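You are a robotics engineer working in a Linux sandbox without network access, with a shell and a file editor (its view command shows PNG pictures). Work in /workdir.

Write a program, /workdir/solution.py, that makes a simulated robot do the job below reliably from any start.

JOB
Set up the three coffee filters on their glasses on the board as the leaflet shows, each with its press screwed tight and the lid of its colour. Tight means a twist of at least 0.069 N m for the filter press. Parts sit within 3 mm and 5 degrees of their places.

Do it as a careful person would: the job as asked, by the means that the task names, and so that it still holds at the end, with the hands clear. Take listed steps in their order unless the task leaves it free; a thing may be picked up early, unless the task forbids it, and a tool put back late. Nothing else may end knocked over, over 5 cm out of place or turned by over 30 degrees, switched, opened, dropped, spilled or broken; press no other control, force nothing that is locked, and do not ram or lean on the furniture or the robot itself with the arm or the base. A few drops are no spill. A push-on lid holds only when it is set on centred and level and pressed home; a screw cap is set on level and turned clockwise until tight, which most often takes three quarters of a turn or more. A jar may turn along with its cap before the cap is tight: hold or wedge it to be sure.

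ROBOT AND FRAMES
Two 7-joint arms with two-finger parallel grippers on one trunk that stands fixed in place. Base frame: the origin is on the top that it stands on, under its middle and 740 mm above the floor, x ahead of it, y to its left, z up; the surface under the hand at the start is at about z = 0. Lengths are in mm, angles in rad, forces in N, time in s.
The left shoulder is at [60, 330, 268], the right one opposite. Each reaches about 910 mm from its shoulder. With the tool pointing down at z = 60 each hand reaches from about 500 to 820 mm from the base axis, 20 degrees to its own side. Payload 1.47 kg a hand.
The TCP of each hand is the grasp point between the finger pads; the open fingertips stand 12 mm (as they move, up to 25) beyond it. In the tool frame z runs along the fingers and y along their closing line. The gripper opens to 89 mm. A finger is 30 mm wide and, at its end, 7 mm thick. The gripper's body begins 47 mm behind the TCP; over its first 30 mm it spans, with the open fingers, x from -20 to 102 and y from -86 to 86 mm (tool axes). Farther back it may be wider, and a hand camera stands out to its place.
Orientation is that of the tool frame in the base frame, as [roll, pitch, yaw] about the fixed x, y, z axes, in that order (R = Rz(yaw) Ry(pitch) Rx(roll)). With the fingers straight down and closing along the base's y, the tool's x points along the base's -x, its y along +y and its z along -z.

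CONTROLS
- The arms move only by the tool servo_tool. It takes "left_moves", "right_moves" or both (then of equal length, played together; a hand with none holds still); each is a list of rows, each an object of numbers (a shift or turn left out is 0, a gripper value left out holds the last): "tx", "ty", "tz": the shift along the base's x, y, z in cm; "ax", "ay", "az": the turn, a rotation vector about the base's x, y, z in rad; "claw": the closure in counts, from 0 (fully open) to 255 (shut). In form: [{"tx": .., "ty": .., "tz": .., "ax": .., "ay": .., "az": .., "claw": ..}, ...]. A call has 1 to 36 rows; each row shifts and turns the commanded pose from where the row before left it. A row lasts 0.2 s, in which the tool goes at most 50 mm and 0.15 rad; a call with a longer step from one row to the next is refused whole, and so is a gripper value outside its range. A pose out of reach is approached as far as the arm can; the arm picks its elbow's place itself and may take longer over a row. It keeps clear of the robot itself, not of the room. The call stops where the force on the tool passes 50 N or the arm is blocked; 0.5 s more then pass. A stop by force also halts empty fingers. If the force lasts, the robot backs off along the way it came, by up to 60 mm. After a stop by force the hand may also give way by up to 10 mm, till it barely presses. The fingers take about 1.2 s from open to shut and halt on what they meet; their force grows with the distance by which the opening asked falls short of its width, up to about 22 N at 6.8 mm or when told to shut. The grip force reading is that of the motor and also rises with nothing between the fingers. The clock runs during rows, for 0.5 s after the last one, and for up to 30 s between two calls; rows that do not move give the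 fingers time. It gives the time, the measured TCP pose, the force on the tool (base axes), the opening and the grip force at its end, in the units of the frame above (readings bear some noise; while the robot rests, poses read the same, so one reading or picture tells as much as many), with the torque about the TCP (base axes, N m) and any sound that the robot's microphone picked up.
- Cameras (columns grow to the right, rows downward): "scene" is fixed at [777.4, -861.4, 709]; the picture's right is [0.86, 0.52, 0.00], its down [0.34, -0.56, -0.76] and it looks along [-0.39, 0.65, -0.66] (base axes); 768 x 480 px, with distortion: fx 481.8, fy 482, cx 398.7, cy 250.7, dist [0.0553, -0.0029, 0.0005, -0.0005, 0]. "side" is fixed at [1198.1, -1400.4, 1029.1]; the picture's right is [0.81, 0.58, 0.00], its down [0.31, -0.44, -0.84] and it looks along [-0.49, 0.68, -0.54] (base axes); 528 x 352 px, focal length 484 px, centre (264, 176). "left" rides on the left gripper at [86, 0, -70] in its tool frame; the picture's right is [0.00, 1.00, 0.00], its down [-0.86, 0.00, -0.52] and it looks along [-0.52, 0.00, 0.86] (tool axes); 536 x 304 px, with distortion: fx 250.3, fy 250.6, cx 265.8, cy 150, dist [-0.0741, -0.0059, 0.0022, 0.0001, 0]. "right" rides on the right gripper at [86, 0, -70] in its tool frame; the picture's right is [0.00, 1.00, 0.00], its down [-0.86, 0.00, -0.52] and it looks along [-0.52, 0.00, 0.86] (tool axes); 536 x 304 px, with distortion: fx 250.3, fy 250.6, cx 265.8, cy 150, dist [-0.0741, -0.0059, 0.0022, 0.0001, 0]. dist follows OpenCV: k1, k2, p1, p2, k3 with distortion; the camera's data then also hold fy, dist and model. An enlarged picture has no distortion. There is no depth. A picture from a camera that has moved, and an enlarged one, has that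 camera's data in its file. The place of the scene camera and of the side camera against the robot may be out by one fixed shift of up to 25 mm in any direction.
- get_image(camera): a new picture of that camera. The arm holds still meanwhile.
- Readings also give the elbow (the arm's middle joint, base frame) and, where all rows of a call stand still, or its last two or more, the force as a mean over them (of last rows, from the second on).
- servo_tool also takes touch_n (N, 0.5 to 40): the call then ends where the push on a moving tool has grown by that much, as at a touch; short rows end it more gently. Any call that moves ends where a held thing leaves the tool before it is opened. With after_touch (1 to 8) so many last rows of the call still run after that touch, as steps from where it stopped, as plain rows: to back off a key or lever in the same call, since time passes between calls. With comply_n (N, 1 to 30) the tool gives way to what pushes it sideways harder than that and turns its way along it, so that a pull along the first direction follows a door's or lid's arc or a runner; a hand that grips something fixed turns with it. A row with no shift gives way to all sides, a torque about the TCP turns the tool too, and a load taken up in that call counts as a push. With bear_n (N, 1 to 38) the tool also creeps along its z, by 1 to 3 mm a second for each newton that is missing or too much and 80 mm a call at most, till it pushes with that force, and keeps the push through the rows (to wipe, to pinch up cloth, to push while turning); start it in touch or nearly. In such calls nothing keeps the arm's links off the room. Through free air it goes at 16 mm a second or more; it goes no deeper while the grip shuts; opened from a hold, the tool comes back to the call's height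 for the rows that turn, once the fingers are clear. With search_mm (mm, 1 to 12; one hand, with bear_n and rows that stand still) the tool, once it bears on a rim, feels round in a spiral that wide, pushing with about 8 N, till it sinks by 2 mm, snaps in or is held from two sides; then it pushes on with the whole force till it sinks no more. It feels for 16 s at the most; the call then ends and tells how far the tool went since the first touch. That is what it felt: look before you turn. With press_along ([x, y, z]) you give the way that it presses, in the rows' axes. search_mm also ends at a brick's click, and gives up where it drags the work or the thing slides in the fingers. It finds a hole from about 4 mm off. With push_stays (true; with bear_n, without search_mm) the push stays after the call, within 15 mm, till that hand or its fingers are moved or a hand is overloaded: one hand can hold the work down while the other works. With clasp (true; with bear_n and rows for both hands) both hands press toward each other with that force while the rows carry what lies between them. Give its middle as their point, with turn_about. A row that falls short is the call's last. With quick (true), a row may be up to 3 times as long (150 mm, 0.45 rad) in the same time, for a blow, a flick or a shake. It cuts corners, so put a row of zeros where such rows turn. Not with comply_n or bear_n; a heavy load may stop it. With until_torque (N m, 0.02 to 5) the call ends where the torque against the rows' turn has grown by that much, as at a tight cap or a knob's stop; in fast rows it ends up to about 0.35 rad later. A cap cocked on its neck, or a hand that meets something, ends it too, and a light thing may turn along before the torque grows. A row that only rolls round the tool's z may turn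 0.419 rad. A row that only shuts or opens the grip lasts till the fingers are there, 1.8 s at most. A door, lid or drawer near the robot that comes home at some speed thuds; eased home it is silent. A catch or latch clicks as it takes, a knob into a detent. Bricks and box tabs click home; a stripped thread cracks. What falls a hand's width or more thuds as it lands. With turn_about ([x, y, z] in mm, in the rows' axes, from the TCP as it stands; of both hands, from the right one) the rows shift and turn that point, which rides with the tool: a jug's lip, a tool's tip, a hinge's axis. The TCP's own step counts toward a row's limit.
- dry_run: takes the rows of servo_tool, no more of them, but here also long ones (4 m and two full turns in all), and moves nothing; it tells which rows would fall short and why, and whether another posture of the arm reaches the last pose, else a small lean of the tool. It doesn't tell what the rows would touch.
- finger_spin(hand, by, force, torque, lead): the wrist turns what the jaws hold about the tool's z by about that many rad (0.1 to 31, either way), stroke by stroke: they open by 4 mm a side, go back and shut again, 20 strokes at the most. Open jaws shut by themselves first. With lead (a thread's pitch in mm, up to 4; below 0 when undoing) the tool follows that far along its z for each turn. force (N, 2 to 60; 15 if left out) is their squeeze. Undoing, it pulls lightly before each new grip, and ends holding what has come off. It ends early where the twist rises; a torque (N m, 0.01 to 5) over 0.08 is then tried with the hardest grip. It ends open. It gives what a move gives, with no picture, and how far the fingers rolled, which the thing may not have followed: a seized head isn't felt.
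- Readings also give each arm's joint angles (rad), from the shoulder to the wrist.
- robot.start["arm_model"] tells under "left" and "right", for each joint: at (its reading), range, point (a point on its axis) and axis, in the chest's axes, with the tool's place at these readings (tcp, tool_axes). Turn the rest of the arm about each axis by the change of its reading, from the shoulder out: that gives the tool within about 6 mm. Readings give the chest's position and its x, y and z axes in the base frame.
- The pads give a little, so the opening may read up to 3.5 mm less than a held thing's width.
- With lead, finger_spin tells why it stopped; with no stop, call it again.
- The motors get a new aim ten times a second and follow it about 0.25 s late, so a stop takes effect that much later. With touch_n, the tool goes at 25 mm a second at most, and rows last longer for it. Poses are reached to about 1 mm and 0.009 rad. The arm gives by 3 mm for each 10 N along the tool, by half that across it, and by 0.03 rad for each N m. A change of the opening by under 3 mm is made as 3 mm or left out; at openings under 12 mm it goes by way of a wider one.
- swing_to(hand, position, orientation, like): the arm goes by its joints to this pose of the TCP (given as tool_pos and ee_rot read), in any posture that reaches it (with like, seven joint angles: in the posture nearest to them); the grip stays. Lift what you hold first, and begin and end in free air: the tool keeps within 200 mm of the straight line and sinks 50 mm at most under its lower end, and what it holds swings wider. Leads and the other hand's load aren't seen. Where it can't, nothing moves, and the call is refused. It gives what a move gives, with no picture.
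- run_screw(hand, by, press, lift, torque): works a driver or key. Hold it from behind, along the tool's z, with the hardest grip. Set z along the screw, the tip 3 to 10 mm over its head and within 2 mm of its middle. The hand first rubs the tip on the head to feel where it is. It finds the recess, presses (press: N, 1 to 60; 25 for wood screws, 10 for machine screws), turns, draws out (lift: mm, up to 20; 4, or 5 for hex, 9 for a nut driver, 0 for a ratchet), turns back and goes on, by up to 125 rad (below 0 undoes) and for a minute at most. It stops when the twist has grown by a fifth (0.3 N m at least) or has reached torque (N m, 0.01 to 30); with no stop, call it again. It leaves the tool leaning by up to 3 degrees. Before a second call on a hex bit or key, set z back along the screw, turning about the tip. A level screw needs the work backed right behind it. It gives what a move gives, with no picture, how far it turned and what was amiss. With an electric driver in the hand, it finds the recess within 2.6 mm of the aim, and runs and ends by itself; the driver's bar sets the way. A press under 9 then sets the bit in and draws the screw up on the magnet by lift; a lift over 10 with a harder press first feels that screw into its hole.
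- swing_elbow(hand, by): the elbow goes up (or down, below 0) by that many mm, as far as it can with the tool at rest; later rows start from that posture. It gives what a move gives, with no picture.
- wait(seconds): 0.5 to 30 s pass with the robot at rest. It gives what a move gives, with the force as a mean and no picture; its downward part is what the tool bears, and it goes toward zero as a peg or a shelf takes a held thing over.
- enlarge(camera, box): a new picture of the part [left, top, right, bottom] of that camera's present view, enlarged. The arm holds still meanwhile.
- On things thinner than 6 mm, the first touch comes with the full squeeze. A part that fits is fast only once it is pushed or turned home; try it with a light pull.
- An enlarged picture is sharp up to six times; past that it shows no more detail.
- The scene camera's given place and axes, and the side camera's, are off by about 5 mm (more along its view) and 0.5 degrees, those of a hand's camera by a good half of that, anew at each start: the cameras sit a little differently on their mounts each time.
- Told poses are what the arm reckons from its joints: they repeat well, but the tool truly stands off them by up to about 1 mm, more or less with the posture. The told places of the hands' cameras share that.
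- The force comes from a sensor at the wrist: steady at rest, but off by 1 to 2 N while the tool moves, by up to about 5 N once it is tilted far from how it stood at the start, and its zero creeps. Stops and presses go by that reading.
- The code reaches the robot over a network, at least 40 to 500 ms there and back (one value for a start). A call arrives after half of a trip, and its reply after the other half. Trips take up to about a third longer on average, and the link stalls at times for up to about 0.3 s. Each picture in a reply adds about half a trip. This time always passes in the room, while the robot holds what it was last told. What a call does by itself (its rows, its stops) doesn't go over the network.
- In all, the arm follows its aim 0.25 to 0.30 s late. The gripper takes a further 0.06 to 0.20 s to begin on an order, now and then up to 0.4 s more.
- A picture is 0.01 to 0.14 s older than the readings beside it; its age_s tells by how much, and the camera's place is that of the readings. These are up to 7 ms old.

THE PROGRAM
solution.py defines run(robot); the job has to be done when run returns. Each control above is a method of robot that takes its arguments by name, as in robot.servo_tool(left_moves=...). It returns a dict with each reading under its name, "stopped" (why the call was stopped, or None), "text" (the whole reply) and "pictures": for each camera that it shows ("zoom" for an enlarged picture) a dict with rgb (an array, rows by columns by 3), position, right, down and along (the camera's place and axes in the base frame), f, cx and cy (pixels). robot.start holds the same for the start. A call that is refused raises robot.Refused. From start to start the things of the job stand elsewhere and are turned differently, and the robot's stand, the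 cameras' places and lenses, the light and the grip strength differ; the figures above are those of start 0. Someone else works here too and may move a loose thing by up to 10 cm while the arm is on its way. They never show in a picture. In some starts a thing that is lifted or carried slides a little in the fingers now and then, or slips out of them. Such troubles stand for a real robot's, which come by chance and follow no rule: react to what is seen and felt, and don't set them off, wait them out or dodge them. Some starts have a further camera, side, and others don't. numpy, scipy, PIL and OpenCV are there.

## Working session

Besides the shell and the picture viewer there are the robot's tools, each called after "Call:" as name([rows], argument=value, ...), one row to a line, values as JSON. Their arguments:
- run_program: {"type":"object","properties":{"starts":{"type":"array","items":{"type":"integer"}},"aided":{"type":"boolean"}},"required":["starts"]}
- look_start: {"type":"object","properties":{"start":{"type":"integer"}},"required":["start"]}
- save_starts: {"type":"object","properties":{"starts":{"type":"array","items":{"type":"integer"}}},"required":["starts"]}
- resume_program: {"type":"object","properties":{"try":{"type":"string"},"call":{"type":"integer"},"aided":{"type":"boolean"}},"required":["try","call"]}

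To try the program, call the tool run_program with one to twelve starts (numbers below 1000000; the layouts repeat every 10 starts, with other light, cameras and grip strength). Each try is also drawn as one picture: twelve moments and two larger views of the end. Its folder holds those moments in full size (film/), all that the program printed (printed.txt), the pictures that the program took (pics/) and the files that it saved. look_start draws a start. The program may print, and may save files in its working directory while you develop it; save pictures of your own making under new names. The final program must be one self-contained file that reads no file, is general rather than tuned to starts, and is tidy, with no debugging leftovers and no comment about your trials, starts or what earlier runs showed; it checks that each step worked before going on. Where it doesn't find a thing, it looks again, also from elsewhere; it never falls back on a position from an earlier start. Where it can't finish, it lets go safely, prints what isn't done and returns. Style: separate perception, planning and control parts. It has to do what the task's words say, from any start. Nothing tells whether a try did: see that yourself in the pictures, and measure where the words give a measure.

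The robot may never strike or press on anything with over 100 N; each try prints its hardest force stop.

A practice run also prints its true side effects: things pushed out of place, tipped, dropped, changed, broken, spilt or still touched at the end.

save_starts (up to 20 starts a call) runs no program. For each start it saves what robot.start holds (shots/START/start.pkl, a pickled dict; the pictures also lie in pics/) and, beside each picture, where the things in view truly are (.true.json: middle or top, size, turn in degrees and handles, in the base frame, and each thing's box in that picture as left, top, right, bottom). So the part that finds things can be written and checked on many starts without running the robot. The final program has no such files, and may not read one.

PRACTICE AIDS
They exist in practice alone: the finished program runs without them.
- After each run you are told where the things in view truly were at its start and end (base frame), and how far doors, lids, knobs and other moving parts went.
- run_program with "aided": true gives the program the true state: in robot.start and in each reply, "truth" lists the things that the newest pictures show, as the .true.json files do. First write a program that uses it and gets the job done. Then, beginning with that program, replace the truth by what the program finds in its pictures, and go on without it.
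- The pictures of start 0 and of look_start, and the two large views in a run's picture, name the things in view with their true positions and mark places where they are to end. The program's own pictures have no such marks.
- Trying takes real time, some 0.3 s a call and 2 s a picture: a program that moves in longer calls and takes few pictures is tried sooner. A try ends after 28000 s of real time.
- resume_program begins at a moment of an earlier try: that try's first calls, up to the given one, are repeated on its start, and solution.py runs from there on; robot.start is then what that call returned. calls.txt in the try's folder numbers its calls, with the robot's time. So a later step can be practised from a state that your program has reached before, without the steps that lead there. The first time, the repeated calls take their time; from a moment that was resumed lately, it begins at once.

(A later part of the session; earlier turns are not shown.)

```bash
cd /workdir && cat src/80_job* && cat dev/hook.py && cat dev/x_slip.py
```

```text
# ======================================================================================
# The job
# ======================================================================================

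@dataclass
class Load:
    """A part in a hand: its hold at the grasp, and the hold that the picture suggested at that moment."""
    hand: Hand
    part: Thing
    hold: Hold
    looked: Hold
    match: float


def see_hold(view, hold, reach):
    """The hold that a hand's picture of its own load suggests, and how well it matches."""
    position, axes = tool_pose_of(view)
    x, y, z = axes.T
    pads = position + (fingertip_reach(hold.width) - hold.shape.grip_depth) * z
    shifts, tilts = [(x, reach), (y, 1), (z, reach)], [(y, 0.025 * reach)]
    found, match = fit([view], hold.thing(position, axes), shifts, tilts, pads)
    return hold.seen_as(found, position, axes), match


class Job:
    PATIENCE = 14           # steps in a row that may bring the job no further
    RUN_FORCE, TIGHT_FORCES, TIGHT_TORQUE = 9, (27, 32, 36), 0.12
    THREAD_TURN = 2.98 * 2 * np.pi

    def __init__(self, robot):
        self.team = Team(robot)
        self.world, self.planner, self.survey = self.team.world, self.team.planner, Survey(self.team)
        self.load = None
        self.charted = False        # whether the loose parts are known
        self.upset = False          # whether anything has gone wrong so far
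        self.inspected = False      # whether the stations have been looked over since the last part was set

    def run(self):
        furthest, idle = 0, 0
        while idle < self.PATIENCE and (step := self.next_step()):
            try:
                step()
            except Trouble as trouble:
                print(f"Setback: {trouble}")
                self.charted, self.upset = False, bool(self.world.things()[3:]) or self.upset
                self.let_go()
            progress = sum(len(station.stack) + station.tight for station in self.world.stations)
            idle = 0 if progress > furthest else idle + (step != self.take_stock or not self.charted)
            if progress > furthest:
                self.planner.failures.clear()
            furthest = max(furthest, progress)

    def next_step(self):
        """The leaflet's order: all glasses, all cups, all presses, each screwed tight, then all lids."""
        world = self.world
        if not world.stations:
            return self.find_bearings
        for side in HANDS:
            if side not in self.survey.calibrated:
                return partial(self.survey.calibrate, side)
        if not self.charted:
            return self.take_stock
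        if strays := [part for part in world.loose if part.level > 10]:
            return partial(self.relocate, strays)
        for shape in STEPS:
            for station in world.stations:
                if shape is PRESS and station.holds(PRESS) and not station.tight:
                    return partial(self.screw, station)
            if waiting := [station for station in world.stations if not station.holds(shape)]:
                return partial(self.transfer, shape, waiting)
        return None if self.inspected else self.inspect

    def find_bearings(self):
        for hand in self.team.hands.values():
            hand.rise(380)
        self.survey.find_board()

    def take_stock(self):
        if self.upset:
            self.world.unknown_below = GLASS.height + 10
            self.survey.review_stations()
        self.survey.find_parts(self.upset)
        self.charted = True

    def inspect(self):
        self.survey.review_stations()
        self.inspected = True

    def transfer(self, shape, stations):
        """Sets one part of this shape in its place; far parts and far stations come first."""
        def remoteness(thing):
            return -min(np.linalg.norm(thing.foot - hand.arm.shoulder) for hand in self.team.hands.values())

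        parts = sorted((part for part in self.world.loose if part.shape is shape), key=remoteness)
        moves = [(part, station) for station in sorted(stations, key=lambda station: remoteness(station.ring))
                 for part in parts if part.kind in station.wanted() and part.standing]
        if not parts:
            raise Trouble(f"a {shape.name} is missing")
        rests = self.team.rests()
        plan = self.planner.transfer(moves, self.team.postures(), rests, self.team.busy)
        if not plan:
            return self.relocate(parts)
        pick, station = plan
        self.take(pick, rests)
        self.put(station)

    def relocate(self, parts):
        """Sets one of these parts, or else what hems it in, on a free spot of the table."""
        def nearness(thing):
            return min(np.linalg.norm(thing.middle - part.middle) for part in parts)

        rests = self.team.rests()
        neighbours = sorted((part for part in self.world.loose if 0 < nearness(part) < 110), key=nearness)
        for part in parts + neighbours:
            if pick := self.planner.relocation(part, self.team.postures(), rests):
                self.take(pick, rests)
                near = self.set_down() + part.shape.height / 2 * UP
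                self.world.unknown_below = GLASS.height + 10
                found = self.survey.examine(near, [part.kind])
                if not found:
                    raise Trouble(f"the {part} is not where it was set down")
                self.world.loose.append(found)
                self.world.unknown_below = 0
                return
        raise Trouble(f"the {parts[0]} cannot be reached")

    def take(self, pick, rests):
        part, hold = pick.part, pick.hold

        def aim(reach):
            found = measure(self.team.close_up(hand, part), part, reach)
            if not found:
                raise Trouble(f"the {part} is not where it was")
            part.foot, part.axis = found.foot, found.axis
            return hold.tool_pose(part.foot, pick.yaw, part.axis)

        self.planner.failures[pick.side, hold.tilt] += 1
        hand = self.team.engage(pick.side, rests)
        hand.set_gap(hold.open_gap)
        self.team.go(hand, pick.posture)
        if not self.survey.unchanged(hand):
            raise Trouble("things on the table have moved")
        try:
            position, axes = hold.tool_pose(part.foot, pick.yaw, part.axis)
            hand.glide(position - hold.standoff * axes[:, 2], axes)
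            position, axes = aim(12)
            hand.glide(position - hold.standoff * axes[:, 2], axes)
            if hand.feel(position, 5, 25):
                if np.linalg.norm(position - hand.position) > 4:
                    raise Trouble(f"the fingers met something on the way to the {part}")
                hand.glide(hand.position + 2 * UP)
            elif part.standing and np.linalg.norm((position := aim(6)[0]) - hand.position) > 1.2:
                hand.glide(position)
            hand.set_gap(0)
            if abs(hand.gap - hold.width) > 3.5:
                raise Trouble(f"the {part} is not between the fingers as it should be")
            view = self.team.close_up(hand, part)
        finally:
            self.world.loose.remove(part)
        if part.standing:
            hold = hold.seen_as(measure(view, part, 3) or part, *tool_pose_of(view))
        self.load = Load(hand, part, hold, *see_hold(view, hold, 2))
        hand.glide(hand.aim + UNSEAT * UP, speed=40)
        hand.glide(hand.aim + pick.lift)

    def present_hold(self):
        """The hold at the grasp, moved by as much as the part has since slid in the picture."""
        load = self.load
        hand, hold = load.hand, load.hold
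        if abs(hand.gap - hold.width) > 4:
            raise Trouble(f"the {load.part} has slipped out")
        view = self.team.close_up(hand, hold.thing(hand.position, hand.axes))
        looks, match = see_hold(view, load.looked, 2)
        if match < 0.85 * load.match:
            looks, match = max((looks, match), see_hold(view, load.looked, 10), key=lambda found: found[1])
        if match < 0.6 * load.match:
            raise Trouble(f"the {load.part} cannot be made out in the fingers")
        slid, tipped = looks.foot - load.looked.foot, looks.tilt - load.looked.tilt
        if np.linalg.norm(slid * [1, 0, 0.7]) < 1.2 and abs(tipped) < 0.03:
            return hold
        return replace(hold, tilt=hold.tilt + tipped, foot=hold.foot + slid * [1, 0, 1])

    def put(self, station):
        hand, part, hold = self.load.hand, self.load.part, self.load.hold
        shape, socket = part.shape, station.socket
        place = self.planner.place(hand.side, hand.posture, self.team.partner(hand).posture, hold, station)
        if not place:
            raise Trouble(f"the {part} cannot be brought to its place")
        self.team.go(hand, place.posture, hold)
        lookout = hand.position
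        for _ in range(3):
            hold = self.present_hold()
            held = hold.thing(hand.position, hand.axes)
            found = measure(self.team.close_up(hand, socket, station.stack, held), socket, 7)
            if not found:
                raise Trouble(f"the {socket} is not where it was")
            socket.foot = found.foot
            position, axes = hold.tool_pose(station.seat(shape), place.yaw)
            above = position + (place.hover - shape.seat) * UP
            hand.glide(above, axes)
            hand.glide(position + (socket.top[2] - shape.seat + 6) * UP, axes, 70)
            touched = hand.feel(position - 6 * UP, 3, 10)
            if touched and abs(hand.position[2] - position[2]) < 3:
                break
            hand.glide(above)
            hand.glide(lookout)
        else:
            raise Trouble(f"the {part} does not go into its place")
        hand.set_gap(hold.release_gap)
        self.load, self.inspected = None, False
        station.stack.append(replace(part, foot=station.seat(shape)))
        hand.glide(above)
        self.check_top(hand, station)

    def check_top(self, hand, station):
        top = station.stack[-1]
        behind = [] if top.shape is PRESS else station.stack
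        found = measure(self.team.close_up(hand, top, behind), top, 6)
        if not found or np.linalg.norm(found.foot - top.foot) > 3:
            raise Trouble(f"the {top} does not sit in its place")
        top.foot = found.foot

    def screw(self, station):
        """Runs the press down its thread and tightens it, with the shut fingertips on its knob.

        The push that drives the knob also keeps the cup from turning along on its glass.
        """
        rests, press = self.team.rests(), station.stack[-1]
        plans = [(side, self.planner.turning(side, self.team.hands[side].posture, rests[other(side)], station))
                 for side in (self.team.busy, other(self.team.busy))]
        side, plan = max(plans, key=lambda entry: min(entry[1][2], 3) if entry[1] else 0)
        if not plan:
            raise Trouble("no hand can turn this press")
        hand, (posture, yaw, stroke) = self.team.engage(side, rests), plan
        hand.set_gap(0)
        self.team.go(hand, posture)
        cup = measure(self.team.close_up(hand, station.socket, station.stack), station.socket, 7)
        if not cup:
            raise Trouble(f"the {station.socket} is not where it was")
        press.foot = np.append(cup.foot[:2], PRESS.seat)
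        knob = press.top + fingertip_reach(0) * UP
        poised, heights = (knob + 4 * UP, tool_axes(yaw, 0)), []

        def work(force, angle, step):
            """One stroke; whether the twist ended it."""
            if not heights or np.linalg.norm((hand.position - knob) * FLAT) > 1.2:
                hand.glide(*poised)
            if not hand.feel(knob - 8 * UP, 3, 10):
                raise Trouble("the press's knob was not felt")
            heights.append(hand.position[2])
            turned, firm = hand.press_and_turn(knob, force, min(angle, stroke), step, self.TIGHT_TORQUE)
            station.turned += max(turned, 0.3)
            station.sunk += heights[-2:][0] - heights[-1]
            hand.roll_back(poised[0], turned)
            return firm

        for force in self.TIGHT_FORCES:
            goal = max(self.THREAD_TURN, station.turned + np.pi)
            while station.turned < goal - 0.1:
                work(self.RUN_FORCE, goal - station.turned, 0.35)
            if work(force, 1.5, 0.14) and station.sunk > 1.2:
                station.tight = True
                break
        hand.glide(knob + TURNING_HOVER * UP)
        if not station.tight:
            raise Trouble("the press does not come tight")

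    def set_down(self):
        """Sets the held part on a free spot of the table, and returns that spot."""
        hand, part, hold = self.load.hand, self.load.part, self.load.hold
        lay = self.planner.lay(hand.side, hand.posture, self.team.partner(hand).posture, hold)
        if not lay:
            raise Trouble(f"the {part} cannot be set down")
        self.team.go(hand, lay.posture, hold)
        hand.glide(lay.position + 35 * UP, lay.axes)
        hand.feel(lay.position + 8 * UP, 3, 25) or hand.feel(lay.position - 12 * UP, 3, 10)
        hand.set_gap(hold.release_gap)
        self.load = None
        hand.glide(hand.aim - hold.standoff * lay.axes[:, 2] + 10 * UP, speed=50)
        hand.rise(CLEAR_HEIGHT)
        return lay.spot

    def let_go(self):
        """Sets down what is still held and gets the hand clear, as far as that can be done."""
        hand = self.team.hands[self.team.busy]
        with suppress(Trouble):
            if self.load and hand.gap > self.load.hold.width - 4:
                hand.back_off()
                self.set_down()
        with suppress(Trouble):
            if self.load and hand.gap > self.load.hold.width - 4:
                hand.feel(hand.position * FLAT, 3, 25)
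        self.load = None
        with suppress(Trouble):
            if hand.position[2] < CLEAR_HEIGHT + 40:
                hand.set_gap(max(hand.gap + 12, 30))
                hand.back_off()
                hand.rise(CLEAR_HEIGHT)

    def clear_away(self):
        with suppress(Trouble):
            self.team.engage(other(self.team.busy), self.team.rests())

    def undone(self):
        """What is still to do, in words."""
        if not self.world.stations:
            return ["everything, as the board was not found"]
        lacking = [f"the {shape.name} of the {station.colour} filter" for station in self.world.stations
                   for shape, _ in station.wanted()]
        return lacking + [f"tightening the press of the {station.colour} filter" for station in self.world.stations
                          if not station.tight]


def run(robot):
    job = Job(robot)
    job.run()
    job.clear_away()
    print("Not done: " + "; ".join(job.undone()) if job.undone() else "The three filters are set up.")


# ---- development logging ----
import builtins, pickle, time, traceback, sys
np.set_printoptions(precision=1, suppress=True, linewidth=220)
OUT = open('out.txt', 'w'); LOG = []; STATE = {'t': 0, 'truth': [], 'n': 0}; FITS = []; T0 = time.process_time()
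def log(*a): builtins.print('%3d %5.1f' % (STATE['n'], STATE['t']), *a, file=OUT, flush=True)
def print(*a): log('PRINT', *a); builtins.print('t=%.0f' % STATE['t'], *a)
_call = Hand.call
def call(self, control, **k):
    STATE['n'] += 1
    try: r = _call(self, control, **k)
    except Trouble as e: log('REFUSED', e, k, self.posture.round(2).tolist()); raise
    STATE['t'] = r.get('time_s', STATE['t'])
    if 'truth' in r and control in ('get_image', 'enlarge'): STATE['truth'] = r['truth']
    LOG.append((self.side, control, k, {a: b for a, b in r.items() if a != 'pictures'}))
    if control in ('servo_tool', 'swing_to'):
        extra = [l for l in r['text'].split('\n') if not l.startswith(('left', 'right', 'chest', 'time_s', 'stopped'))]
        log('  ', self.side[0], control[:5], {a: b for a, b in k.items() if a.endswith(('_n', 'torque'))} or '', self.position, 'F', self.reading('ft_force'), 'Tz %.2f' % self.reading('wrist_torque')[2], 'gap', self.gap, (r['stopped'] or '')[:110], extra or '')
    return r
Hand.call = call
def true_of(thing):
    c = [t for t in STATE['truth'] if t['name'].endswith(thing.shape.name)]
    if not c: return ''
    t = min(c, key=lambda t: np.linalg.norm(np.array(t['centre']) - thing.middle))
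    return 'err %s tilt %s' % (thing.middle - t['centre'], t['tilt'])
_fit = fit
def fit(views, thing, shifts, tilts=(), pivot=None, grain=1.0):
    f, m = _fit(views, thing, shifts, tilts, pivot, grain); view = views[0]
    if len(views) > 1 or STATE.get('quiet'): return f, m
    if thing.shape is not RING or view.lens[0] == 0: log('fit', 'HELD' if tilts else '', thing, 'moved', f.foot - thing.foot, 'tilt %.1f' % np.degrees(np.arccos(min(1, f.axis[2]))), 'match %.2f' % m, true_of(f))
    FITS.append(dict(n=STATE['n'], view={a: b for a, b in vars(view).items() if a not in ('rgb', 'light', 'paint', 'edge_fields')} | {'mount_error': view.mount_error.copy()}, shape=thing.shape.name, foot=thing.foot, axis=thing.axis, found=(f.foot, f.axis), match=m, shifts=shifts, tilts=tilts, pivot=pivot, truth=STATE['truth']))
    return f, m
_cal = calibrate
def calibrate(views, rings):
    r = _cal(views, rings); e = views[0].mount_error
    log('calib', e[:3], np.degrees(e[3:]).round(2).tolist(), r and [x.foot[:2] for x in r], [t['centre'] for t in STATE['truth'] if 'board' in t['name']]); return r
calibrate_ = calibrate
def wrap_method(cls, name, after=None):
    f = getattr(cls, name)
    def g(self, *a, **k):
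        log('>>', name, *[x for x in a if isinstance(x, (str, Thing))], 'cpu %.0f' % (time.process_time() - T0))
        r = f(self, *a, **k)
        if after: after(self, r, *a)
        return r
    setattr(cls, name, g)
wrap_method(Survey, 'find_leaflet', lambda s, r: log(r, s.world.leaflet))
wrap_method(Survey, 'find_board'); wrap_method(Survey, 'calibrate'); wrap_method(Survey, 'explore')
wrap_method(Survey, 'find_parts', lambda s, r, *a: log('parts', [(str(t), t.foot[:2].round().tolist()) for t in s.world.loose]))
wrap_method(Job, 'transfer'); wrap_method(Job, 'put'); wrap_method(Job, 'screw'); wrap_method(Job, 'let_go'); wrap_method(Job, 'present_hold', lambda s, r: r is not s.load.hold and log('SLID', r.foot - s.load.hold.foot, np.degrees(r.tilt - s.load.hold.tilt)))
wrap_method(Job, 'take', lambda s, r, pick, rests: log('took', pick.part, pick.side, 'tilt %.0f merit %.0f' % (np.degrees(pick.hold.tilt), pick.merit)))
wrap_method(Job, 'relocate'); wrap_method(Job, 'set_down'); wrap_method(Survey, 'review_stations')
IDENT = []; _ident = identify; _sits = sits
def bare(v): return {a: b for a, b in vars(v).items() if a not in ('light', 'paint', 'edge_fields')} | {'mount_error': v.mount_error.copy()}
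def identify(views, kinds, near, level=None):
    STATE['quiet'] = True; r = _ident(views, kinds, near, level); m = r and _fit(views, r, [(UP, 0)])[1]; STATE['quiet'] = False
    log('IDENT', [c + ' ' + s.name for s, c in kinds], near, level, '->', r and '%s lean %.0f brg %.0f at %s m %.2f %s' % (r, np.degrees(r.lean), np.degrees(r.bearing), r.middle, m, true_of(r)))
    IDENT.append((STATE['n'], [bare(v) for v in views], [(s.name, c) for s, c in kinds], near, level, STATE['truth'])); pickle.dump(IDENT, open('ident.pkl', 'wb')); return r
def sits(views, thing):
    STATE['quiet'] = True; r = _sits(views, thing); f, m = free_fit(views, thing, (1.5, 1.0)); STATE['quiet'] = False
    log('SITS', thing, bool(r), f.middle - thing.middle, 'lean %.1f m %.2f' % (np.degrees(f.lean), m), true_of(thing)); return r
_parts = Chart.parts
def parts(self, least=0.3):
    r = _parts(self, least); log('chart', ' | '.join('%s %d,%d %.2f/%.1f' % (t, *t.foot[:2], s, l) for t, s, l in r if s > 0.4)); return r
Chart.parts = parts
_run = run
def run(robot):
    try: _run(robot)
    except BaseException: log(traceback.format_exc()); raise
    finally:
        log('end cpu %.0f' % (time.process_time() - T0)); pickle.dump((LOG, FITS), open('log.pkl', 'wb'))


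# ---- practice harness: lets parts go at random moments of the carry ----
_jinit = Job.__init__
def jinit(self, robot):
    _jinit(self, robot); STATE['job'] = self; STATE['dropped'] = Counter(); STATE['fuse'] = None
    STATE['rng'] = np.random.default_rng(int(abs(float(robot.start['pictures']['scene']['f']) * 1000)) + SEED)
Job.__init__ = jinit
_take = Job.take
def take(self, pick, rests):
    rng = STATE['rng']; shape = pick.part.shape
    STATE['fuse'] = rng.choice(FUSES) if pick.part.standing and shape.name in DROP and STATE['dropped'][shape] < PER_SHAPE and rng.random() < 0.6 else None
    return _take(self, pick, rests)
Job.take = take
_call2 = Hand.call
def call(self, control, **k):
    job = STATE.get('job')
    if job and job.load and STATE['fuse'] is not None and control in ('servo_tool', 'swing_to') and 'claw' not in str(k):
        STATE['fuse'] -= 1
        if STATE['fuse'] <= 0:
            rng = STATE['rng']; STATE['fuse'] = None; STATE['dropped'][job.load.part.shape] += 1
            claw = max(0, round(255 * (1 - (self.gap + 7) / FULL_GAP))); d = rng.normal(0, 1, 3) * [1.0, 1.0, 0.1]; a = rng.normal(0, 0.04, 2)
            if 'touch_n' in k or self.position[2] > 150 and control == 'servo_tool': d, a = d * 0.12, a * 0.3
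            row = dict(tx=float(d[0]), ty=float(d[1]), tz=abs(float(d[2])), ax=float(a[0]), ay=float(a[1]))
            _call2(self, 'servo_tool', **{self.side + '_moves': [row, dict(row, claw=claw), row, row, {}]})
            _call2(self, 'servo_tool', **{self.side + '_moves': [{'claw': 255}]}); self.aim, self.aim_axes = self.position, self.axes
            return {'stopped': 'DROP %s at %s' % (job.load.part, self.position)}
    return _call2(self, control, **k)
Hand.call = call
SEED, PER_SHAPE, DROP, FUSES = 0, 1, ('glass', 'cup', 'press', 'lid'), (3, 3, 3, 4, 4, 5, 6)
```

```bash
cd /workdir && cat src/50_plan*
```

```text
# ======================================================================================
# Planning: what is known, and the postures for looking, moving parts and turning
# ======================================================================================

@dataclass(eq=False)
class Station:
    """One ring of the board, followed in stack by the parts that stand in it."""
    stack: list
    colour: str = ""
    tight: bool = False
    turned: float = 0.0         # how far the press has been turned
    sunk: float = 0.0           # and how far it has gone down

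    @property
    def ring(self):
        return self.stack[0]

    @property
    def socket(self):
        """The thing whose rim the next part goes into."""
        return [thing for thing in self.stack if thing.shape is not PRESS][-1]

    def holds(self, shape):
        return any(thing.shape is shape for thing in self.stack)

    def wanted(self):
        """The kinds of the parts that it still lacks, the next one first."""
        return [(shape, self.colour if (shape, self.colour) in KINDS else "pale")
                for shape in STEPS if not self.holds(shape)]

    def seat(self, shape):
        """Where the foot of the next part belongs."""
        return np.append(self.socket.foot[:2], shape.seat)

    def take_off(self, thing):
        """Notes that this part, with all that was on it, no longer sits here."""
        del self.stack[self.stack.index(thing):]
        if not self.holds(PRESS):
            self.tight, self.turned, self.sunk = False, 0.0, 0.0


@dataclass
class World:
    table: np.ndarray           # corners of the table as far as it has been seen
    open_air: np.ndarray        # points that the robot filled at the start
    leaflet: Leaflet = None
    stations: list = field(default_factory=list)
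    loose: list = field(default_factory=list)
    unknown_below: float = 280  # up to this height there may be things that have not been found yet

    def wall(self):
        """A wall may stand along any edge of the table, till the leaflet shows which is the far one."""
        yaws = np.arange(72) * np.pi / 36
        if self.leaflet:
            yaws = self.leaflet.yaw + np.pi / 2 + np.linspace(-0.5, 0.5, 21)
        outward = heading(yaws)
        limits = (np.vstack([self.table, self.open_air]) @ outward.T).max(0) + 15
        return lambda p: (limits - p @ outward.T).min(-1)

    def tall_bodies(self):
        return MAST + self.leaflet_stand()

    def leaflet_stand(self):
        if not self.leaflet:
            return []
        leaflet, height = self.leaflet, LEAFLET_SLANT * np.cos(LEAFLET_LEAN)
        stand = box(leaflet.foot + leaflet.back * LEAFLET_DEPTH / 2, leaflet.yaw,
                    np.array([LEAFLET_WIDTH / 2 + 4, LEAFLET_DEPTH / 2 + 8, height + 6]))
        return [intersection(stand, half_space(leaflet.foot + 6 * leaflet.normal, leaflet.normal))]

    def board(self):
        if not self.stations:
            return []
        first, last = self.stations[0].ring.foot, self.stations[-1].ring.foot
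        return [box((first + last) / 2 * FLAT, np.arctan2(*(last - first)[1::-1]), np.append(BOARD_HALF, RING.seat))]

    def level(self, points):
        """The height of the top, table or board, under these points."""
        return RING.seat * (distance_to(self.board(), points * FLAT) < 0)

    def bodies(self, without=(), floor=True):
        things = [body for thing in self.things() if thing not in without for body in solid(thing)]
        fixed = MAST + [self.wall()] + [half_space(UP * self.unknown_below, UP)] * floor
        return self.leaflet_stand() + self.board() + things + [widened(body, 6) for body in fixed]

    def things(self):
        return self.loose + [thing for station in self.stations for thing in station.stack]

    def missing(self):
        """How many parts of each kind are neither in place nor known to be anywhere else."""
        wanted = Counter(kind for station in self.stations for kind in station.wanted())
        return wanted - Counter(part.kind for part in self.loose)

    def table_points(self, margin):
        ground = ground_grid(30).reshape(-1, 3)
        return ground[within(self.table, ground, margin)]


@dataclass
class Hold:
    """How a part sits between the pads: the hand's tilt when the part is upright, and its foot (tool frame)."""
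    shape: Shape
    width: float
    tilt: float
    foot: np.ndarray

    @classmethod
    def from_above(cls, shape, tilt):
        """The part's axis crosses the pads near their lowest corner, which stays at its lowest grip."""
        up = np.array([np.sin(tilt), 0, -np.cos(tilt)])
        tip = fingertip_reach(shape.width)
        aside = -np.tanh(tilt / 0.3) * (7 if shape.grip_depth < 10 else 0)
        crossing = np.array([aside, 0, tip - shape.grip_depth])
        corner = np.array([-15 * np.sign(tilt), 0, tip])
        return cls(shape, shape.width, tilt, crossing - up * ((crossing - corner) @ up + shape.lowest_grip))

    @classmethod
    def at_waist(cls, shape, tilt, waist, aside):
        """The part's axis crosses the pads at a waist; None if they would meet a wider place first."""
        up, across = np.array([[np.sin(tilt), 0, -np.cos(tilt)], [np.cos(tilt), 0, np.sin(tilt)]])
        width = 2 * shape.radius_at(waist)
        tip = fingertip_reach(width)
        foot = np.array([aside, 0, tip - min(shape.grip_depth + 1, 9)]) - waist * up
        pads = lattice(np.arange(-17, 18), (0,), tip + 2 - np.arange(60)) - foot
        widest = 2 * np.sqrt(np.max(shape.radius_at(pads @ up) ** 2 - (pads @ across) ** 2))
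        return cls(shape, widest, tilt, foot) if widest < width + 4.5 else None

    def seen_as(self, thing, position, axes):
        x, _, z = thing.axis @ axes
        return replace(self, tilt=np.arctan2(x, -z), foot=(thing.foot - position) @ axes)

    @property
    def axis(self):
        return np.array([np.sin(self.tilt), 0, -np.cos(self.tilt)])

    @property
    def open_gap(self):
        return self.width + 17

    @property
    def release_gap(self):
        return self.width + 14

    @property
    def standoff(self):
        """How far back along its fingers the hand must be for the fingertips to be clear of the part."""
        points = skin(self.thing())
        return fingertip_reach(self.open_gap) - points[np.abs(points[:, 0]) < 20, 2].min() + 8

    def tool_pose(self, foot, yaw, axis=UP):
        """Where the tool is when the part has this foot and axis; yaw goes round that axis."""
        axes = frame_along(axis) @ tool_axes(yaw + np.arctan2(axis[1], axis[0]), self.tilt)
        return foot - axes @ self.foot, axes

    def thing(self, position=np.zeros(3), axes=np.eye(3)):
        return Thing(self.shape, "", position + axes @ self.foot, axes @ self.axis)

    def spheres(self):
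        points = skin(self.thing())
        return np.column_stack([points, np.full(len(points), 3.0)])

    def ways_down(self):
        """How the part can be let go over a bare table, to stand or else to lie; the cheapest way first.

        Each way is its cost, whether the part will stand, the hand's tilt and the height of the part's middle.
        """
        shape, ways = self.shape, []
        for rest, slack in ((0, shape.safe_lean), (shape.leans[0], 0.35), (-shape.leans[0], 0.35)):
            for share in (0, -0.5, 0.5, -1, 1):
                tilt = self.tilt + rest + share * slack
                axes = tool_axes(0, tilt)
                resting = shape.middle_height(axes @ self.axis)
                drop = max(5 - hand_height(self.width, resting * UP - axes @ self.thing().middle, axes), 0)
                if abs(tilt) < 1.1 and drop < 10:
                    cost = 30 * (rest != 0) + 8 * abs(share) + 0.7 * drop + 6 * abs(tilt)
                    ways.append((cost, rest == 0, tilt, resting + drop))
        return sorted(ways)


def solid(thing):
    """Bodies that cover a thing."""
    if thing.axis[2] > 0.98:
        return [upright_cylinder(thing.foot, radius, thing.foot[2] + top) for radius, top in thing.shape.hull]
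    return [capsule(thing.at(12), thing.at(thing.shape.height - 12), thing.shape.radius + 3)]


def skin(thing):
    """Points all over a thing's outer side."""
    heights = np.linspace(1, thing.shape.height - 1, 4)
    radii = np.array([max(r for r, top in thing.shape.hull if top >= z) for z in heights])
    around = heading(np.arange(10) * np.pi / 5) @ frame_along(thing.axis).T
    return (thing.at(heights)[:, None] + radii[:, None, None] * around).reshape(-1, 3)


@dataclass
class Pick:
    side: str
    part: Thing
    hold: Hold
    yaw: float
    posture: np.ndarray     # from where the hand looks, and then goes in along its fingers
    lift: np.ndarray
    lifted: np.ndarray      # the posture after that lift
    merit: float


@dataclass
class Place:
    yaw: float
    posture: np.ndarray     # from where the hand sees both the part and its seat
    hover: float            # the height of the part's foot over the other stacks
    merit: float


@dataclass
class Lay:
    spot: np.ndarray
    position: np.ndarray    # the tool's pose when it lets go
    axes: np.ndarray
    posture: np.ndarray     # from where the hand goes straight down to that pose
    merit: float


class Planner:
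    SWIVELS = (0.0, 0.6, -0.6, 1.2, -1.2)
    TILTS = np.radians([0, 15, 30, -15, 42, 52, -30, 62])
    AMPLE = 22.0            # clearance beyond which more is no gain
    LEAST = -3.0            # the covering spheres stand off the real hand by more than this
    BETWEEN_ARMS = 55.0     # the robot refuses to bring its arms closer

    def __init__(self, world, arms):
        self.world, self.arms = world, arms
        self.failures = Counter()       # by hand and tilt, in the present step

    def other_arm(self, side, posture, margin=0.0):
        arm = self.arms[other(side)]
        centres, radii = arm.bulk(posture[None])
        links = [balls(centres[0], radii), capsule(arm.shoulder - 20 * UP, arm.shoulder, BASE_RADIUS)]
        return [widened(body, margin) for body in links] + [upright_cylinder(arm.shoulder, BASE_RADIUS + margin / 4, BASE_TOP)]

    def space(self, side, other_posture, gap=FULL_GAP, hold=None, without=(), floor=True):
        bodies = self.world.bodies(without, floor) + self.other_arm(side, other_posture, self.BETWEEN_ARMS)
        return Space(self.arms[side], bodies, gap, hold.spheres() if hold else None)

    def postures(self, side, position, axes, swivels=SWIVELS):
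        """Postures for some of these poses, and the index of the pose for each."""
        arm = self.arms[side]
        index = np.repeat(np.arange(len(axes)), len(swivels))
        if not len(index):
            return np.zeros((0, 7)), index
        position = np.broadcast_to(position, (len(axes), 3))
        q, found = arm.solve(position[index], axes[index], np.tile(swivels, len(axes)))
        q, index = q[found], index[found]
        agile = arm.agility(q) > 0.035 if len(q) else []
        return q[agile], index[agile]

    def merit(self, clearance, q, start):
        """Room counts most; then a short way, a plain elbow and a wrist far from its stops."""
        merit = (np.minimum(clearance, self.AMPLE) - 0.7 * travel(start, q) - 1.5 * np.abs(q[:, 2])
                 - 6 * np.maximum(np.abs(q[:, 6]) - 2.4, 0) - 2 * np.maximum(np.abs(q[:, 4]) - 1.2, 0))
        return np.where(clearance >= self.LEAST, merit, -np.inf)

    def rest(self, side, posture):
        """A posture that leaves the table to the other arm."""
        arm, partner = self.arms[side], self.arms[other(side)]
        q = arm.raised(np.radians(np.arange(-132, 133, 12)), np.clip(posture[6], -2, 2))
        centres, radii = arm.bulk(q)
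        crowding = 0
        for thing in self.world.things():
            above = thing.foot * FLAT + 480 * UP
            work = [capsule(partner.shoulder + 280 * UP, above, 0), capsule(above, thing.foot, 0)]
            crowding += np.maximum(260 - (distance_to(work, centres) - radii).min(1), 0) ** 2 / 1000
        room = Space(arm, self.world.bodies()).clearance(q)
        return q[np.argmax(20 * np.minimum(room, 35) - crowding - 3 * travel(posture, q))]

    def viewpoints(self, side, other_posture, targets, distance, tilts):
        """Free postures that aim the camera at one of the targets, with the camera's places and axes."""
        index, yaw, tilt = lattice(np.arange(len(targets)), np.arange(12) * np.pi / 6, tilts).T
        axes, targets = tool_axes(yaw, tilt), targets[index.astype(int)]
        cameras = targets - distance * axes @ CAMERA_AXES[2]
        q, which = self.postures(side, cameras - axes @ CAMERA_IN_TOOL, axes, (0.0, 0.7, -0.7))
        if len(q):
            good = self.space(side, other_posture).clearance(q) > 25
            good &= self.in_sight(side, other_posture, cameras[which], targets[which])
            q, which = q[good], which[good]
        return q, cameras[which], CAMERA_AXES @ axes[which].transpose(0, 2, 1)

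    def in_sight(self, side, other_posture, cameras, points):
        blocks = (self.world.tall_bodies() + self.other_arm(side, other_posture)
                  + [upright_cylinder(self.arms[side].shoulder, BASE_RADIUS, BASE_TOP)])
        shares = np.linspace(0.1, 0.92, 11)[:, None]
        rays = cameras[..., None, :] + shares * (points - cameras)[..., None, :]
        return distance_to(blocks, rays).min(-1) > 8

    def pick(self, side, start, other_posture, part, hold):
        """The best way for this hand to take a part in this hold, or None."""
        yaws = np.radians(np.arange(0, 360, 12))
        position, axes = hold.tool_pose(part.foot, yaws, part.axis)
        space = self.space(side, other_posture, hold.open_gap, without=[part], floor=False)
        height = np.minimum(*(hand_height(gap, position, axes) for gap in (hold.width, hold.open_gap)))
        slant = np.arccos(np.clip(-axes[:, 2, 2], -1, 1))
        free = np.nonzero((height > 3) & (slant < 1.15) & (space.hand_clearance(position, axes) >= self.LEAST))[0]
        q, which = self.postures(side, position[free], axes[free])
        if not len(q):
            return None
        which = free[which]
        fingers = axes[which, :, 2]
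        backed, room = space.slide(q, -(hold.standoff + 35) * fingers)
        lifts = np.stack([np.broadcast_to(LIFT * UP, fingers.shape), -LIFT * fingers])
        path = skin(part) + UNSEAT * UP + np.linspace(0, 1, 7)[:, None, None, None, None] * lifts[:, :, None]
        loaded = distance_to(space.bodies, path).min((0, 3))
        lifted, lift_room = map(np.stack, zip(*(space.slide(q, UNSEAT * UP + lift, 25) for lift in lifts)))
        lift_room = np.where(loaded >= min(loaded[:, 0].max() - 1, 5), lift_room, -99) + [[0.5], [0]]
        room = np.minimum.reduce([room, lift_room.max(0), 3 * (height[which] - 2)])
        merit = self.merit(room, backed, start) - 6 * slant[which] - 12 * np.abs(axes[which, 2, 1])
        best = np.argmax(merit)
        if merit[best] == -np.inf:
            return None
        way = lift_room[:, best].argmax(), best
        return Pick(side, part, hold, yaws[which[best]], backed[best], lifts[way], lifted[way], merit[best])

    def place(self, side, start, other_posture, hold, station, without=()):
        """The best way to set the held part on this station, or None."""
        yaws, seat = np.radians(np.arange(0, 360, 12)), station.seat(hold.shape)
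        q, which = self.postures(side, *hold.tool_pose(seat, yaws))
        space = self.space(side, other_posture, hold.release_gap, without=[*station.stack, *without])
        if len(q):
            free = space.clearance(q) >= self.LEAST
            q, which = q[free], which[free]
        if not len(q):
            return None
        hover = max(max(thing.top[2] for thing in self.world.things() if thing not in without) + 28, seat[2] + 60)
        q, room = space.slide(q, (hover - seat[2]) * UP, 20)
        camera = (CAMERA_IN_TOOL - hold.foot) @ tool_axes(0, hold.tilt).T + hover * UP
        sight = tool_axes(0, hold.tilt) @ [-np.sin(0.25), 0, np.cos(0.25)]
        aside = np.clip(camera[0] + sight[0] / sight[2] * (station.stack[-1].top[2] - camera[2]), 0, 110)
        q, more_room = space.slide(q, -aside * heading(yaws[which]), 25)
        loaded = self.space(side, other_posture, hold.width, hold, without).clearance(q)
        merit = self.merit(np.minimum.reduce([room, more_room, loaded]), q, start) - 6 * abs(hold.tilt)
        best = np.argmax(merit)
        return Place(yaws[which[best]], q[best], hover, merit[best]) if merit[best] > -np.inf else None

    def free_spots(self, side, without):
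        """A few roomy spots of the table, not far from the board and handy for both arms."""
        ground = self.world.table_points(80)
        room = distance_to(self.world.bodies(without, floor=False), ground + 15 * UP)
        away = np.linalg.norm(ground - self.world.stations[1].ring.foot, axis=1)
        merit = np.minimum(room, 130) - 0.05 * away - 0.3 * np.maximum(200 - ground[:, 0], 0)
        for arm, weight in ((self.arms[side], 0.5), (self.arms[other(side)], 0.15)):
            merit -= weight * np.maximum(np.abs(np.linalg.norm((ground - arm.shoulder) * FLAT, axis=1) - 500) - 80, 0)
        spots = []
        for i in np.argsort(-merit):
            if room[i] > 55 and len(spots) < 3 and all(np.linalg.norm(ground[i] - spot) > 110 for spot in spots):
                spots.append(ground[i])
        return np.reshape(spots, (-1, 3))

    def lay(self, side, start, other_posture, hold, without=()):
        """The best way to set the held part down on a free spot, or None.

        If it has to lie, it is left with its top toward the shoulder, as it can then be stood up.
        """
        spots, best = self.free_spots(side, without), None
        index, yaws = lattice(np.arange(len(spots)), np.arange(18) * np.pi / 9).T
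        spots = spots[index.astype(int)]
        space = self.space(side, other_posture, hold.release_gap, without=without, floor=False)
        loaded = self.space(side, other_posture, hold.width, hold, without, floor=False)
        for cost, stands, tilt, height in hold.ways_down():
            if best and best.merit > self.AMPLE - cost - 5:
                break
            axes = tool_axes(yaws, tilt)
            position = spots + height * UP - axes @ hold.thing().middle
            q, which = self.postures(side, position, axes, (0.0, 0.7, -0.7))
            if not len(q):
                continue
            above, room = loaded.slide(q, LAY_HOVER * UP, 30)
            _, room_back = space.slide(q, -hold.standoff * axes[which, :, 2] + 10 * UP, 20)
            inward = np.sum(axes @ hold.axis * unit((self.arms[side].shoulder - spots) * FLAT), 1)[which]
            merit = self.merit(np.minimum(room, room_back), above, start) - cost - (not stands) * 10 * (1 - inward)
            i = np.argmax(merit)
            if merit[i] > (best.merit if best else -np.inf):
                best = Lay(spots[which[i]], position[which[i]], axes[which[i]], above[i], merit[i])
        return best

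    def transfer(self, moves, starts, rests, busy):
        """Of these (part, station) pairs, the one to do next and its pick; or None.

        starts and rests give each arm's present and resting posture; busy is the arm that worked last.
        """
        best, best_merit = None, -np.inf
        for part, station in moves:
            for tilt in self.TILTS:
                for side in (busy, other(busy)):
                    penalty = 2 * (side != busy) + 15 * self.failures[side, tilt]
                    if self.AMPLE - 6 * abs(tilt) - penalty - 3 <= best_merit:
                        continue
                    pick = self.pick(side, starts[side], rests[other(side)], part, Hold.from_above(part.shape, tilt))
                    place = pick and self.place(side, pick.lifted, rests[other(side)], pick.hold, station, [part])
                    merit = min(pick.merit, place.merit) - penalty if place else -np.inf
                    if merit > best_merit:
                        merit -= 0.5 * self.detours(starts[side], rests[other(side)], pick, place.posture)
                    if merit > best_merit:
                        best, best_merit = (pick, station), merit
            if best_merit > 8:
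                break
        return best

    def holds_for(self, part):
        """The holds in which a part may be taken and set down again, with the cost of setting it down."""
        shape = part.shape
        holds = [Hold.from_above(shape, tilt) for tilt in self.TILTS if part.lean < 0.8]
        if not part.standing:
            tilts = [tilt for tilt in np.radians(np.arange(-175, 180, 10)) if abs(abs(tilt) - part.lean) < 1.15]
            holds += [Hold.at_waist(shape, *choice) for choice in lattice(tilts, shape.waists, (-8, 0, 8))]
        costed = [(ways[0][0], hold) for hold in holds if hold and (ways := hold.ways_down())]
        return sorted(costed, key=lambda entry: entry[0])

    def relocation(self, part, starts, rests):
        """The best pick after which a part can be set down on a free spot, or None."""
        best, best_merit = None, -np.inf
        for cost, hold in self.holds_for(part):
            for side in HANDS:
                penalty, hope = 15 * self.failures[side, hold.tilt], self.AMPLE - cost - 5
                if self.AMPLE - 5 - penalty + hope <= best_merit:
                    continue
                pick = self.pick(side, starts[side], rests[other(side)], part, hold)
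                if not pick or pick.merit - penalty + hope <= best_merit:
                    continue
                lay = self.lay(side, pick.lifted, rests[other(side)], hold, [part])
                merit = pick.merit + lay.merit - penalty if lay else -np.inf
                if merit > best_merit:
                    merit -= 0.5 * self.detours(starts[side], rests[other(side)], pick, lay.posture)
                if merit > best_merit:
                    best, best_merit = pick, merit
        return best

    def detours(self, start, other_posture, pick, goal):
        """How many corners the ways to the part and on to a goal have."""
        empty = self.space(pick.side, other_posture, pick.hold.open_gap)
        loaded = self.space(pick.side, other_posture, pick.hold.width, pick.hold, [pick.part])
        there = empty.route(start, pick.posture)
        on = there and loaded.route(pick.lifted, goal)
        return len(there + on) - 2 if on else np.inf

    def turning(self, side, start, other_posture, station):
        """A posture over the press's knob, the tool's yaw there, and how far it can turn clockwise."""
        step = 0.2
        yaws = np.arange(-np.pi, np.pi, step)
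        working = station.stack[-1].top + fingertip_reach(0) * UP
        q, which = self.postures(side, working, tool_axes(yaws, 0))
        if not len(q):
            return None
        arm, space = self.arms[side], self.space(side, other_posture, 0, without=station.stack)
        above, room = space.slide(q, TURNING_HOVER * UP, 20)
        able, stroke = room > 12, np.zeros(len(q))
        for i in range(1, 24):
            q, there = arm.follow(q, working, tool_axes(yaws[which] - i * step, 0), 2)
            able &= there & (np.abs(q[:, 6]) < 2.75) & arm.within_limits(q) & (space.clearance(q) > 12)
            stroke += step * able
        merit = self.merit(room, above, start) + 8 * stroke
        best = np.argmax(np.where(stroke > 0.7, merit, -np.inf))
        return (above[best], yaws[which[best]], stroke[best]) if stroke[best] > 0.7 else None


UNSEAT, LIFT, LAY_HOVER, TURNING_HOVER, CLEAR_HEIGHT = 12.0, 70.0, 90.0, 40.0, 140.0


def other(side):
    return HANDS[side == HANDS[0]]


def travel(start, q):
    return np.abs((q - start) * JOINT_WEIGHTS).max(-1)
```

```bash
cd /workdir && grep -n "Setback\|took\|>> put\|>> screw" runs/034_start6/out.txt | cut -c1-170 | head -70
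```

```text
50: 66 103.0 took glass left tilt 0 merit 21
51: 66 103.0 >> put cpu 11
54: 68 106.9 PRINT Setback: the left arm was stopped: DROP glass at [645.4 480.9 148.8]
115:134 233.1 took glass left tilt 15 merit 19
116:134 233.1 >> put cpu 48
142:157 264.3 took glass left tilt 0 merit 22
143:157 264.3 >> put cpu 50
168:179 302.2 took glass left tilt 65 merit 18
197:208 343.7 took glass left tilt -15 merit 20
198:208 343.7 >> put cpu 57
223:230 375.8 took red cup left tilt -15 merit 19
224:230 375.8 >> put cpu 60
231:236 385.0 PRINT Setback: the left hand did not arrive: DROP red cup at [365.1 359.7 199.3]
289:293 485.9 took red cup left tilt 0 merit 22
318:323 529.6 took red cup left tilt 15 merit 20
319:323 529.6 >> put cpu 95
347:349 565.0 took gold cup left tilt 0 merit 20
348:349 565.0 >> put cpu 97
375:374 601.9 took blue cup left tilt 15 merit 19
376:374 601.9 >> put cpu 99
404:400 641.8 took press left tilt 0 merit 10
405:400 641.8 >> put cpu 104
412:406 651.2 PRINT Setback: the left hand did not arrive: DROP press at [358.4 305.5 233.6]
458:449 734.3 took press left tilt -15 merit 18
459:449 734.3 >> put cpu 133
472:460 751.0 >> screw cpu 133
533:521 866.3 took press left tilt 15 merit 2
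534:521 866.3 >> put cpu 149
548:532 882.2 PRINT Setback: the gold cup is not where it was
600:584 990.5 PRINT Setback: the press is not where it was
637:620 1071.4 PRINT Setback: the press is not between the fingers as it should be
669:650 1144.5 PRINT Setback: the press is not where it was
702:681 1206.9 PRINT Setback: the press is not between the fingers as it should be
781:761 1383.4 PRINT Setback: things on the table have moved
822:800 1467.8 PRINT Setback: the press is not between the fingers as it should be
858:834 1549.1 PRINT Setback: the press is not between the fingers as it should be
895:870 1637.3 PRINT Setback: the press is not between the fingers as it should be
926:900 1714.1 PRINT Setback: the press is not where it was
960:933 1787.5 PRINT Setback: the press is not where it was
1050:1022 1979.3 PRINT Setback: the press is not where it was
1089:1060 2075.2 PRINT Setback: the press is not between the fingers as it should be
1124:1093 2153.6 PRINT Setback: the press is not where it was
```

```bash
cd /workdir && sed -n 518,560p runs/034_start6/out.txt | cut -c1-220; echo; sed -n 459,473p runs/034_start6/out.txt | cut -c1-220; ls runs/034_start6/pics | sed -n 1,400p | grep -E "^0?5[0-3]" | grep png
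```

```text
506 833.1 >> take cpu 148
507 848.7    r swing  [ 379.1 -187.5  459.8] F [ 0.2 -0.2 -0.4] Tz 0.02 gap 88.8  
509 851.5    l servo  [375.5 344.  223.9] F [0.2 0.1 0.3] Tz 0.02 gap 36.0  
510 853.9    l swing  [ 14.  146.5 112.3] F [0.6 0.1 0.4] Tz 0.04 gap 36.0  
512 855.3 chart press 20,154 0.68/1.0
513 857.5    l servo  [ 19.3 154.9  78.9] F [0.5 0.4 0.9] Tz 0.03 gap 36.0  
514 857.5 fit  press moved [0.1 0.  0. ] tilt 0.5 match 0.56 err [ 0.2 -0.8 -0.8] tilt 0
515 859.0    l servo  [ 19.3 155.   78.7] F [0.3 0.3 0.5] Tz 0.04 gap 36.0  
516 861.0    l servo {'touch_n': 5} [ 21.1 158.8  62.4] F [0.2 0.4 0.4] Tz 0.03 gap 36.0  
517 861.0 fit  press moved [0.2 0.1 0. ] tilt 0.5 match 0.58 err [ 0.3 -0.8 -0.8] tilt 0
518 863.0    l servo  [ 21.3 158.9  62.2] F [0.3 0.6 0.6] Tz 0.04 gap 18.9  
519 863.0 fit  press moved [0. 0. 0.] tilt 0.5 match 0.00 err [ 0.3 -0.8 -0.8] tilt 0
519 863.0 fit HELD press moved [0. 0. 0.] tilt 0.4 match 0.00 err [ 0.4 -0.8 -0.8] tilt 0
520 864.7    l servo  [ 21.4 158.8  74.5] F [0.2 0.1 0. ] Tz 0.03 gap 18.9  
521 866.3    l servo  [ 22.1 159.2 144.4] F [0.6 0.4 0. ] Tz 0.04 gap 18.9  
521 866.3 took press left tilt 15 merit 2
521 866.3 >> put cpu 149
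522 868.3    l swing  [298.  228.9 250.8] F [-0.1  0.5  0.1] Tz 0.03 gap 18.9  
523 869.5 >> present_hold cpu 149
524 869.5 fit HELD press moved [-0.2 -2.1 -4.7] tilt 0.0 match 0.57 err [ 0.4 -2.2 -5.2] tilt 1
524 869.5 SLID [-3.2  0.   4.1] -0.08952465548918923
525 869.5 fit  gold cup moved [-0.1 -0.3  0. ] tilt 0.0 match 0.73 err [ 0.6 -0.7  0. ] tilt 0
526 872.1    l servo  [290.5 296.7 255.1] F [0.2 0.4 0.3] Tz 0.03 gap 18.9  
527 873.5    l servo  [290.8 297.2 216.7] F [0.1 0.5 0.3] Tz 0.04 gap 18.9  
528 878.8    l servo {'touch_n': 3} [291.3 296.8 176.1] F [0.  0.4 0.8] Tz 0.03 gap 18.9 stopped in row 21 (left hand): the force on the tool changed by as much as was asked; the commanded pose now l 
529 880.6    l servo  [290.6 296.5 256.1] F [ 0.1  0.7 -0.1] Tz 0.03 gap 18.9  
530 882.2    l servo  [297.2 228.1 251.1] F [ 0.3  0.5 -0.4] Tz 0.03 gap 18.9  
530 882.2 >> present_hold cpu 149
531 882.2 fit HELD press moved [-0.3  0.2 -1.6] tilt 0.2 match 0.33 err [ 0.7  0.4 -2.6] tilt 1
532 882.2 fit  gold cup moved [ 6.4 -4.9  0. ] tilt 0.0 match 0.24 err [-76.  -53.7   0. ] tilt 0
532 882.2 PRINT Setback: the gold cup is not where it was
532 882.2 >> let_go cpu 150
533 886.5    l servo {'touch_n': 8} [298.  220.7 310.7] F [ 0.3  0.4 -0.4] Tz 0.04 gap 18.9  
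533 886.5 >> set_down cpu 150
534 889.8    l swing  [589.2 400.3 153. ] F [ 0.2  0.1 -0.2] Tz 0.02 gap 18.9  
536 892.5    l servo  [589.3 400.7  97.1] F [ 0.4  0.3 -0.2] Tz 0.02 gap 18.9  
537 894.1    l servo {'touch_n': 3} [589.5 400.8  87.3] F [0.4 0.3 0.7] Tz 0.03 gap 18.9 stopped in row 4 (left hand): the force on the tool changed by as much as was asked; the commanded pose now li 
538 895.5    l servo  [589.5 400.8  87.2] F [0.4 0.1 0.2] Tz 0.02 gap 32.7  
539 896.9    l servo  [585.3 398.8 114.3] F [0.  0.2 0.2] Tz 0.01 gap 32.7  
540 898.1    l servo  [585.1 398.6 140. ] F [0.2 0.1 0.3] Tz 0.02 gap 32.7  
541 899.5    l servo  [585.1 398.7 140. ] F [0.3 0.2 0.3] Tz 0.02 gap 44.7  
542 902.7    l servo {'touch_n': 8} [578.2 395.5 199.3] F [0.4 0.3 0.1] Tz 0.01 gap 44.7  
542 902.7 >> review_stations cpu 150

449 734.3 >> put cpu 133
450 736.6    l swing  [287.9 200.3 244.9] F [0.1 0.2 0.1] Tz 0.02 gap 18.9  
451 738.5    l swing  [391.7 361.8 236.5] F [0.3 0.2 0.2] Tz 0.02 gap 18.9  
452 739.7 >> present_hold cpu 133
453 739.7 fit HELD press moved [ 0.8  0.9 -0.9] tilt 0.4 match 0.51 err [ 0.   2.  -3.4] tilt 0
453 739.7 SLID [-0.9  0.   1.2] -0.6266725884243405
454 739.7 fit  red cup moved [-2.  0.  0.] tilt 0.0 match 0.62 err [-1.1 -0.1  0. ] tilt 0
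455 741.9    l servo  [373.  343.1 237.6] F [0.4 0.2 0.4] Tz 0.02 gap 18.9  
456 743.1    l servo  [372.7 342.7 212.7] F [0.1 0.2 0.3] Tz 0.02 gap 18.9  
457 748.0    l servo {'touch_n': 3} [373.5 342.6 176.5] F [0.1 0.1 1.1] Tz 0.02 gap 18.9 stopped in row 21 (left hand): the force on the tool changed by as much as was asked; the commanded pose now l 
458 749.4    l servo  [373.5 342.6 176.4] F [0.2 0.1 0.3] Tz 0.03 gap 32.7  
459 751.0    l servo  [373.1 342.7 238. ] F [0.2 0.2 0.4] Tz 0.01 gap 32.7  
460 751.0 fit  press moved [-0.4 -1.9  0. ] tilt 0.0 match 0.49 err [-1.5 -1.   0. ] tilt 0
460 751.0 >> screw cpu 133
461 752.8    r swing  [ 379.1 -187.5  459.8] F [ 0.  -0.1  0. ] Tz 0.02 gap 88.8  
053_right.png
501_zoom.png
502_zoom.png
508_zoom.png
515_zoom.png
```

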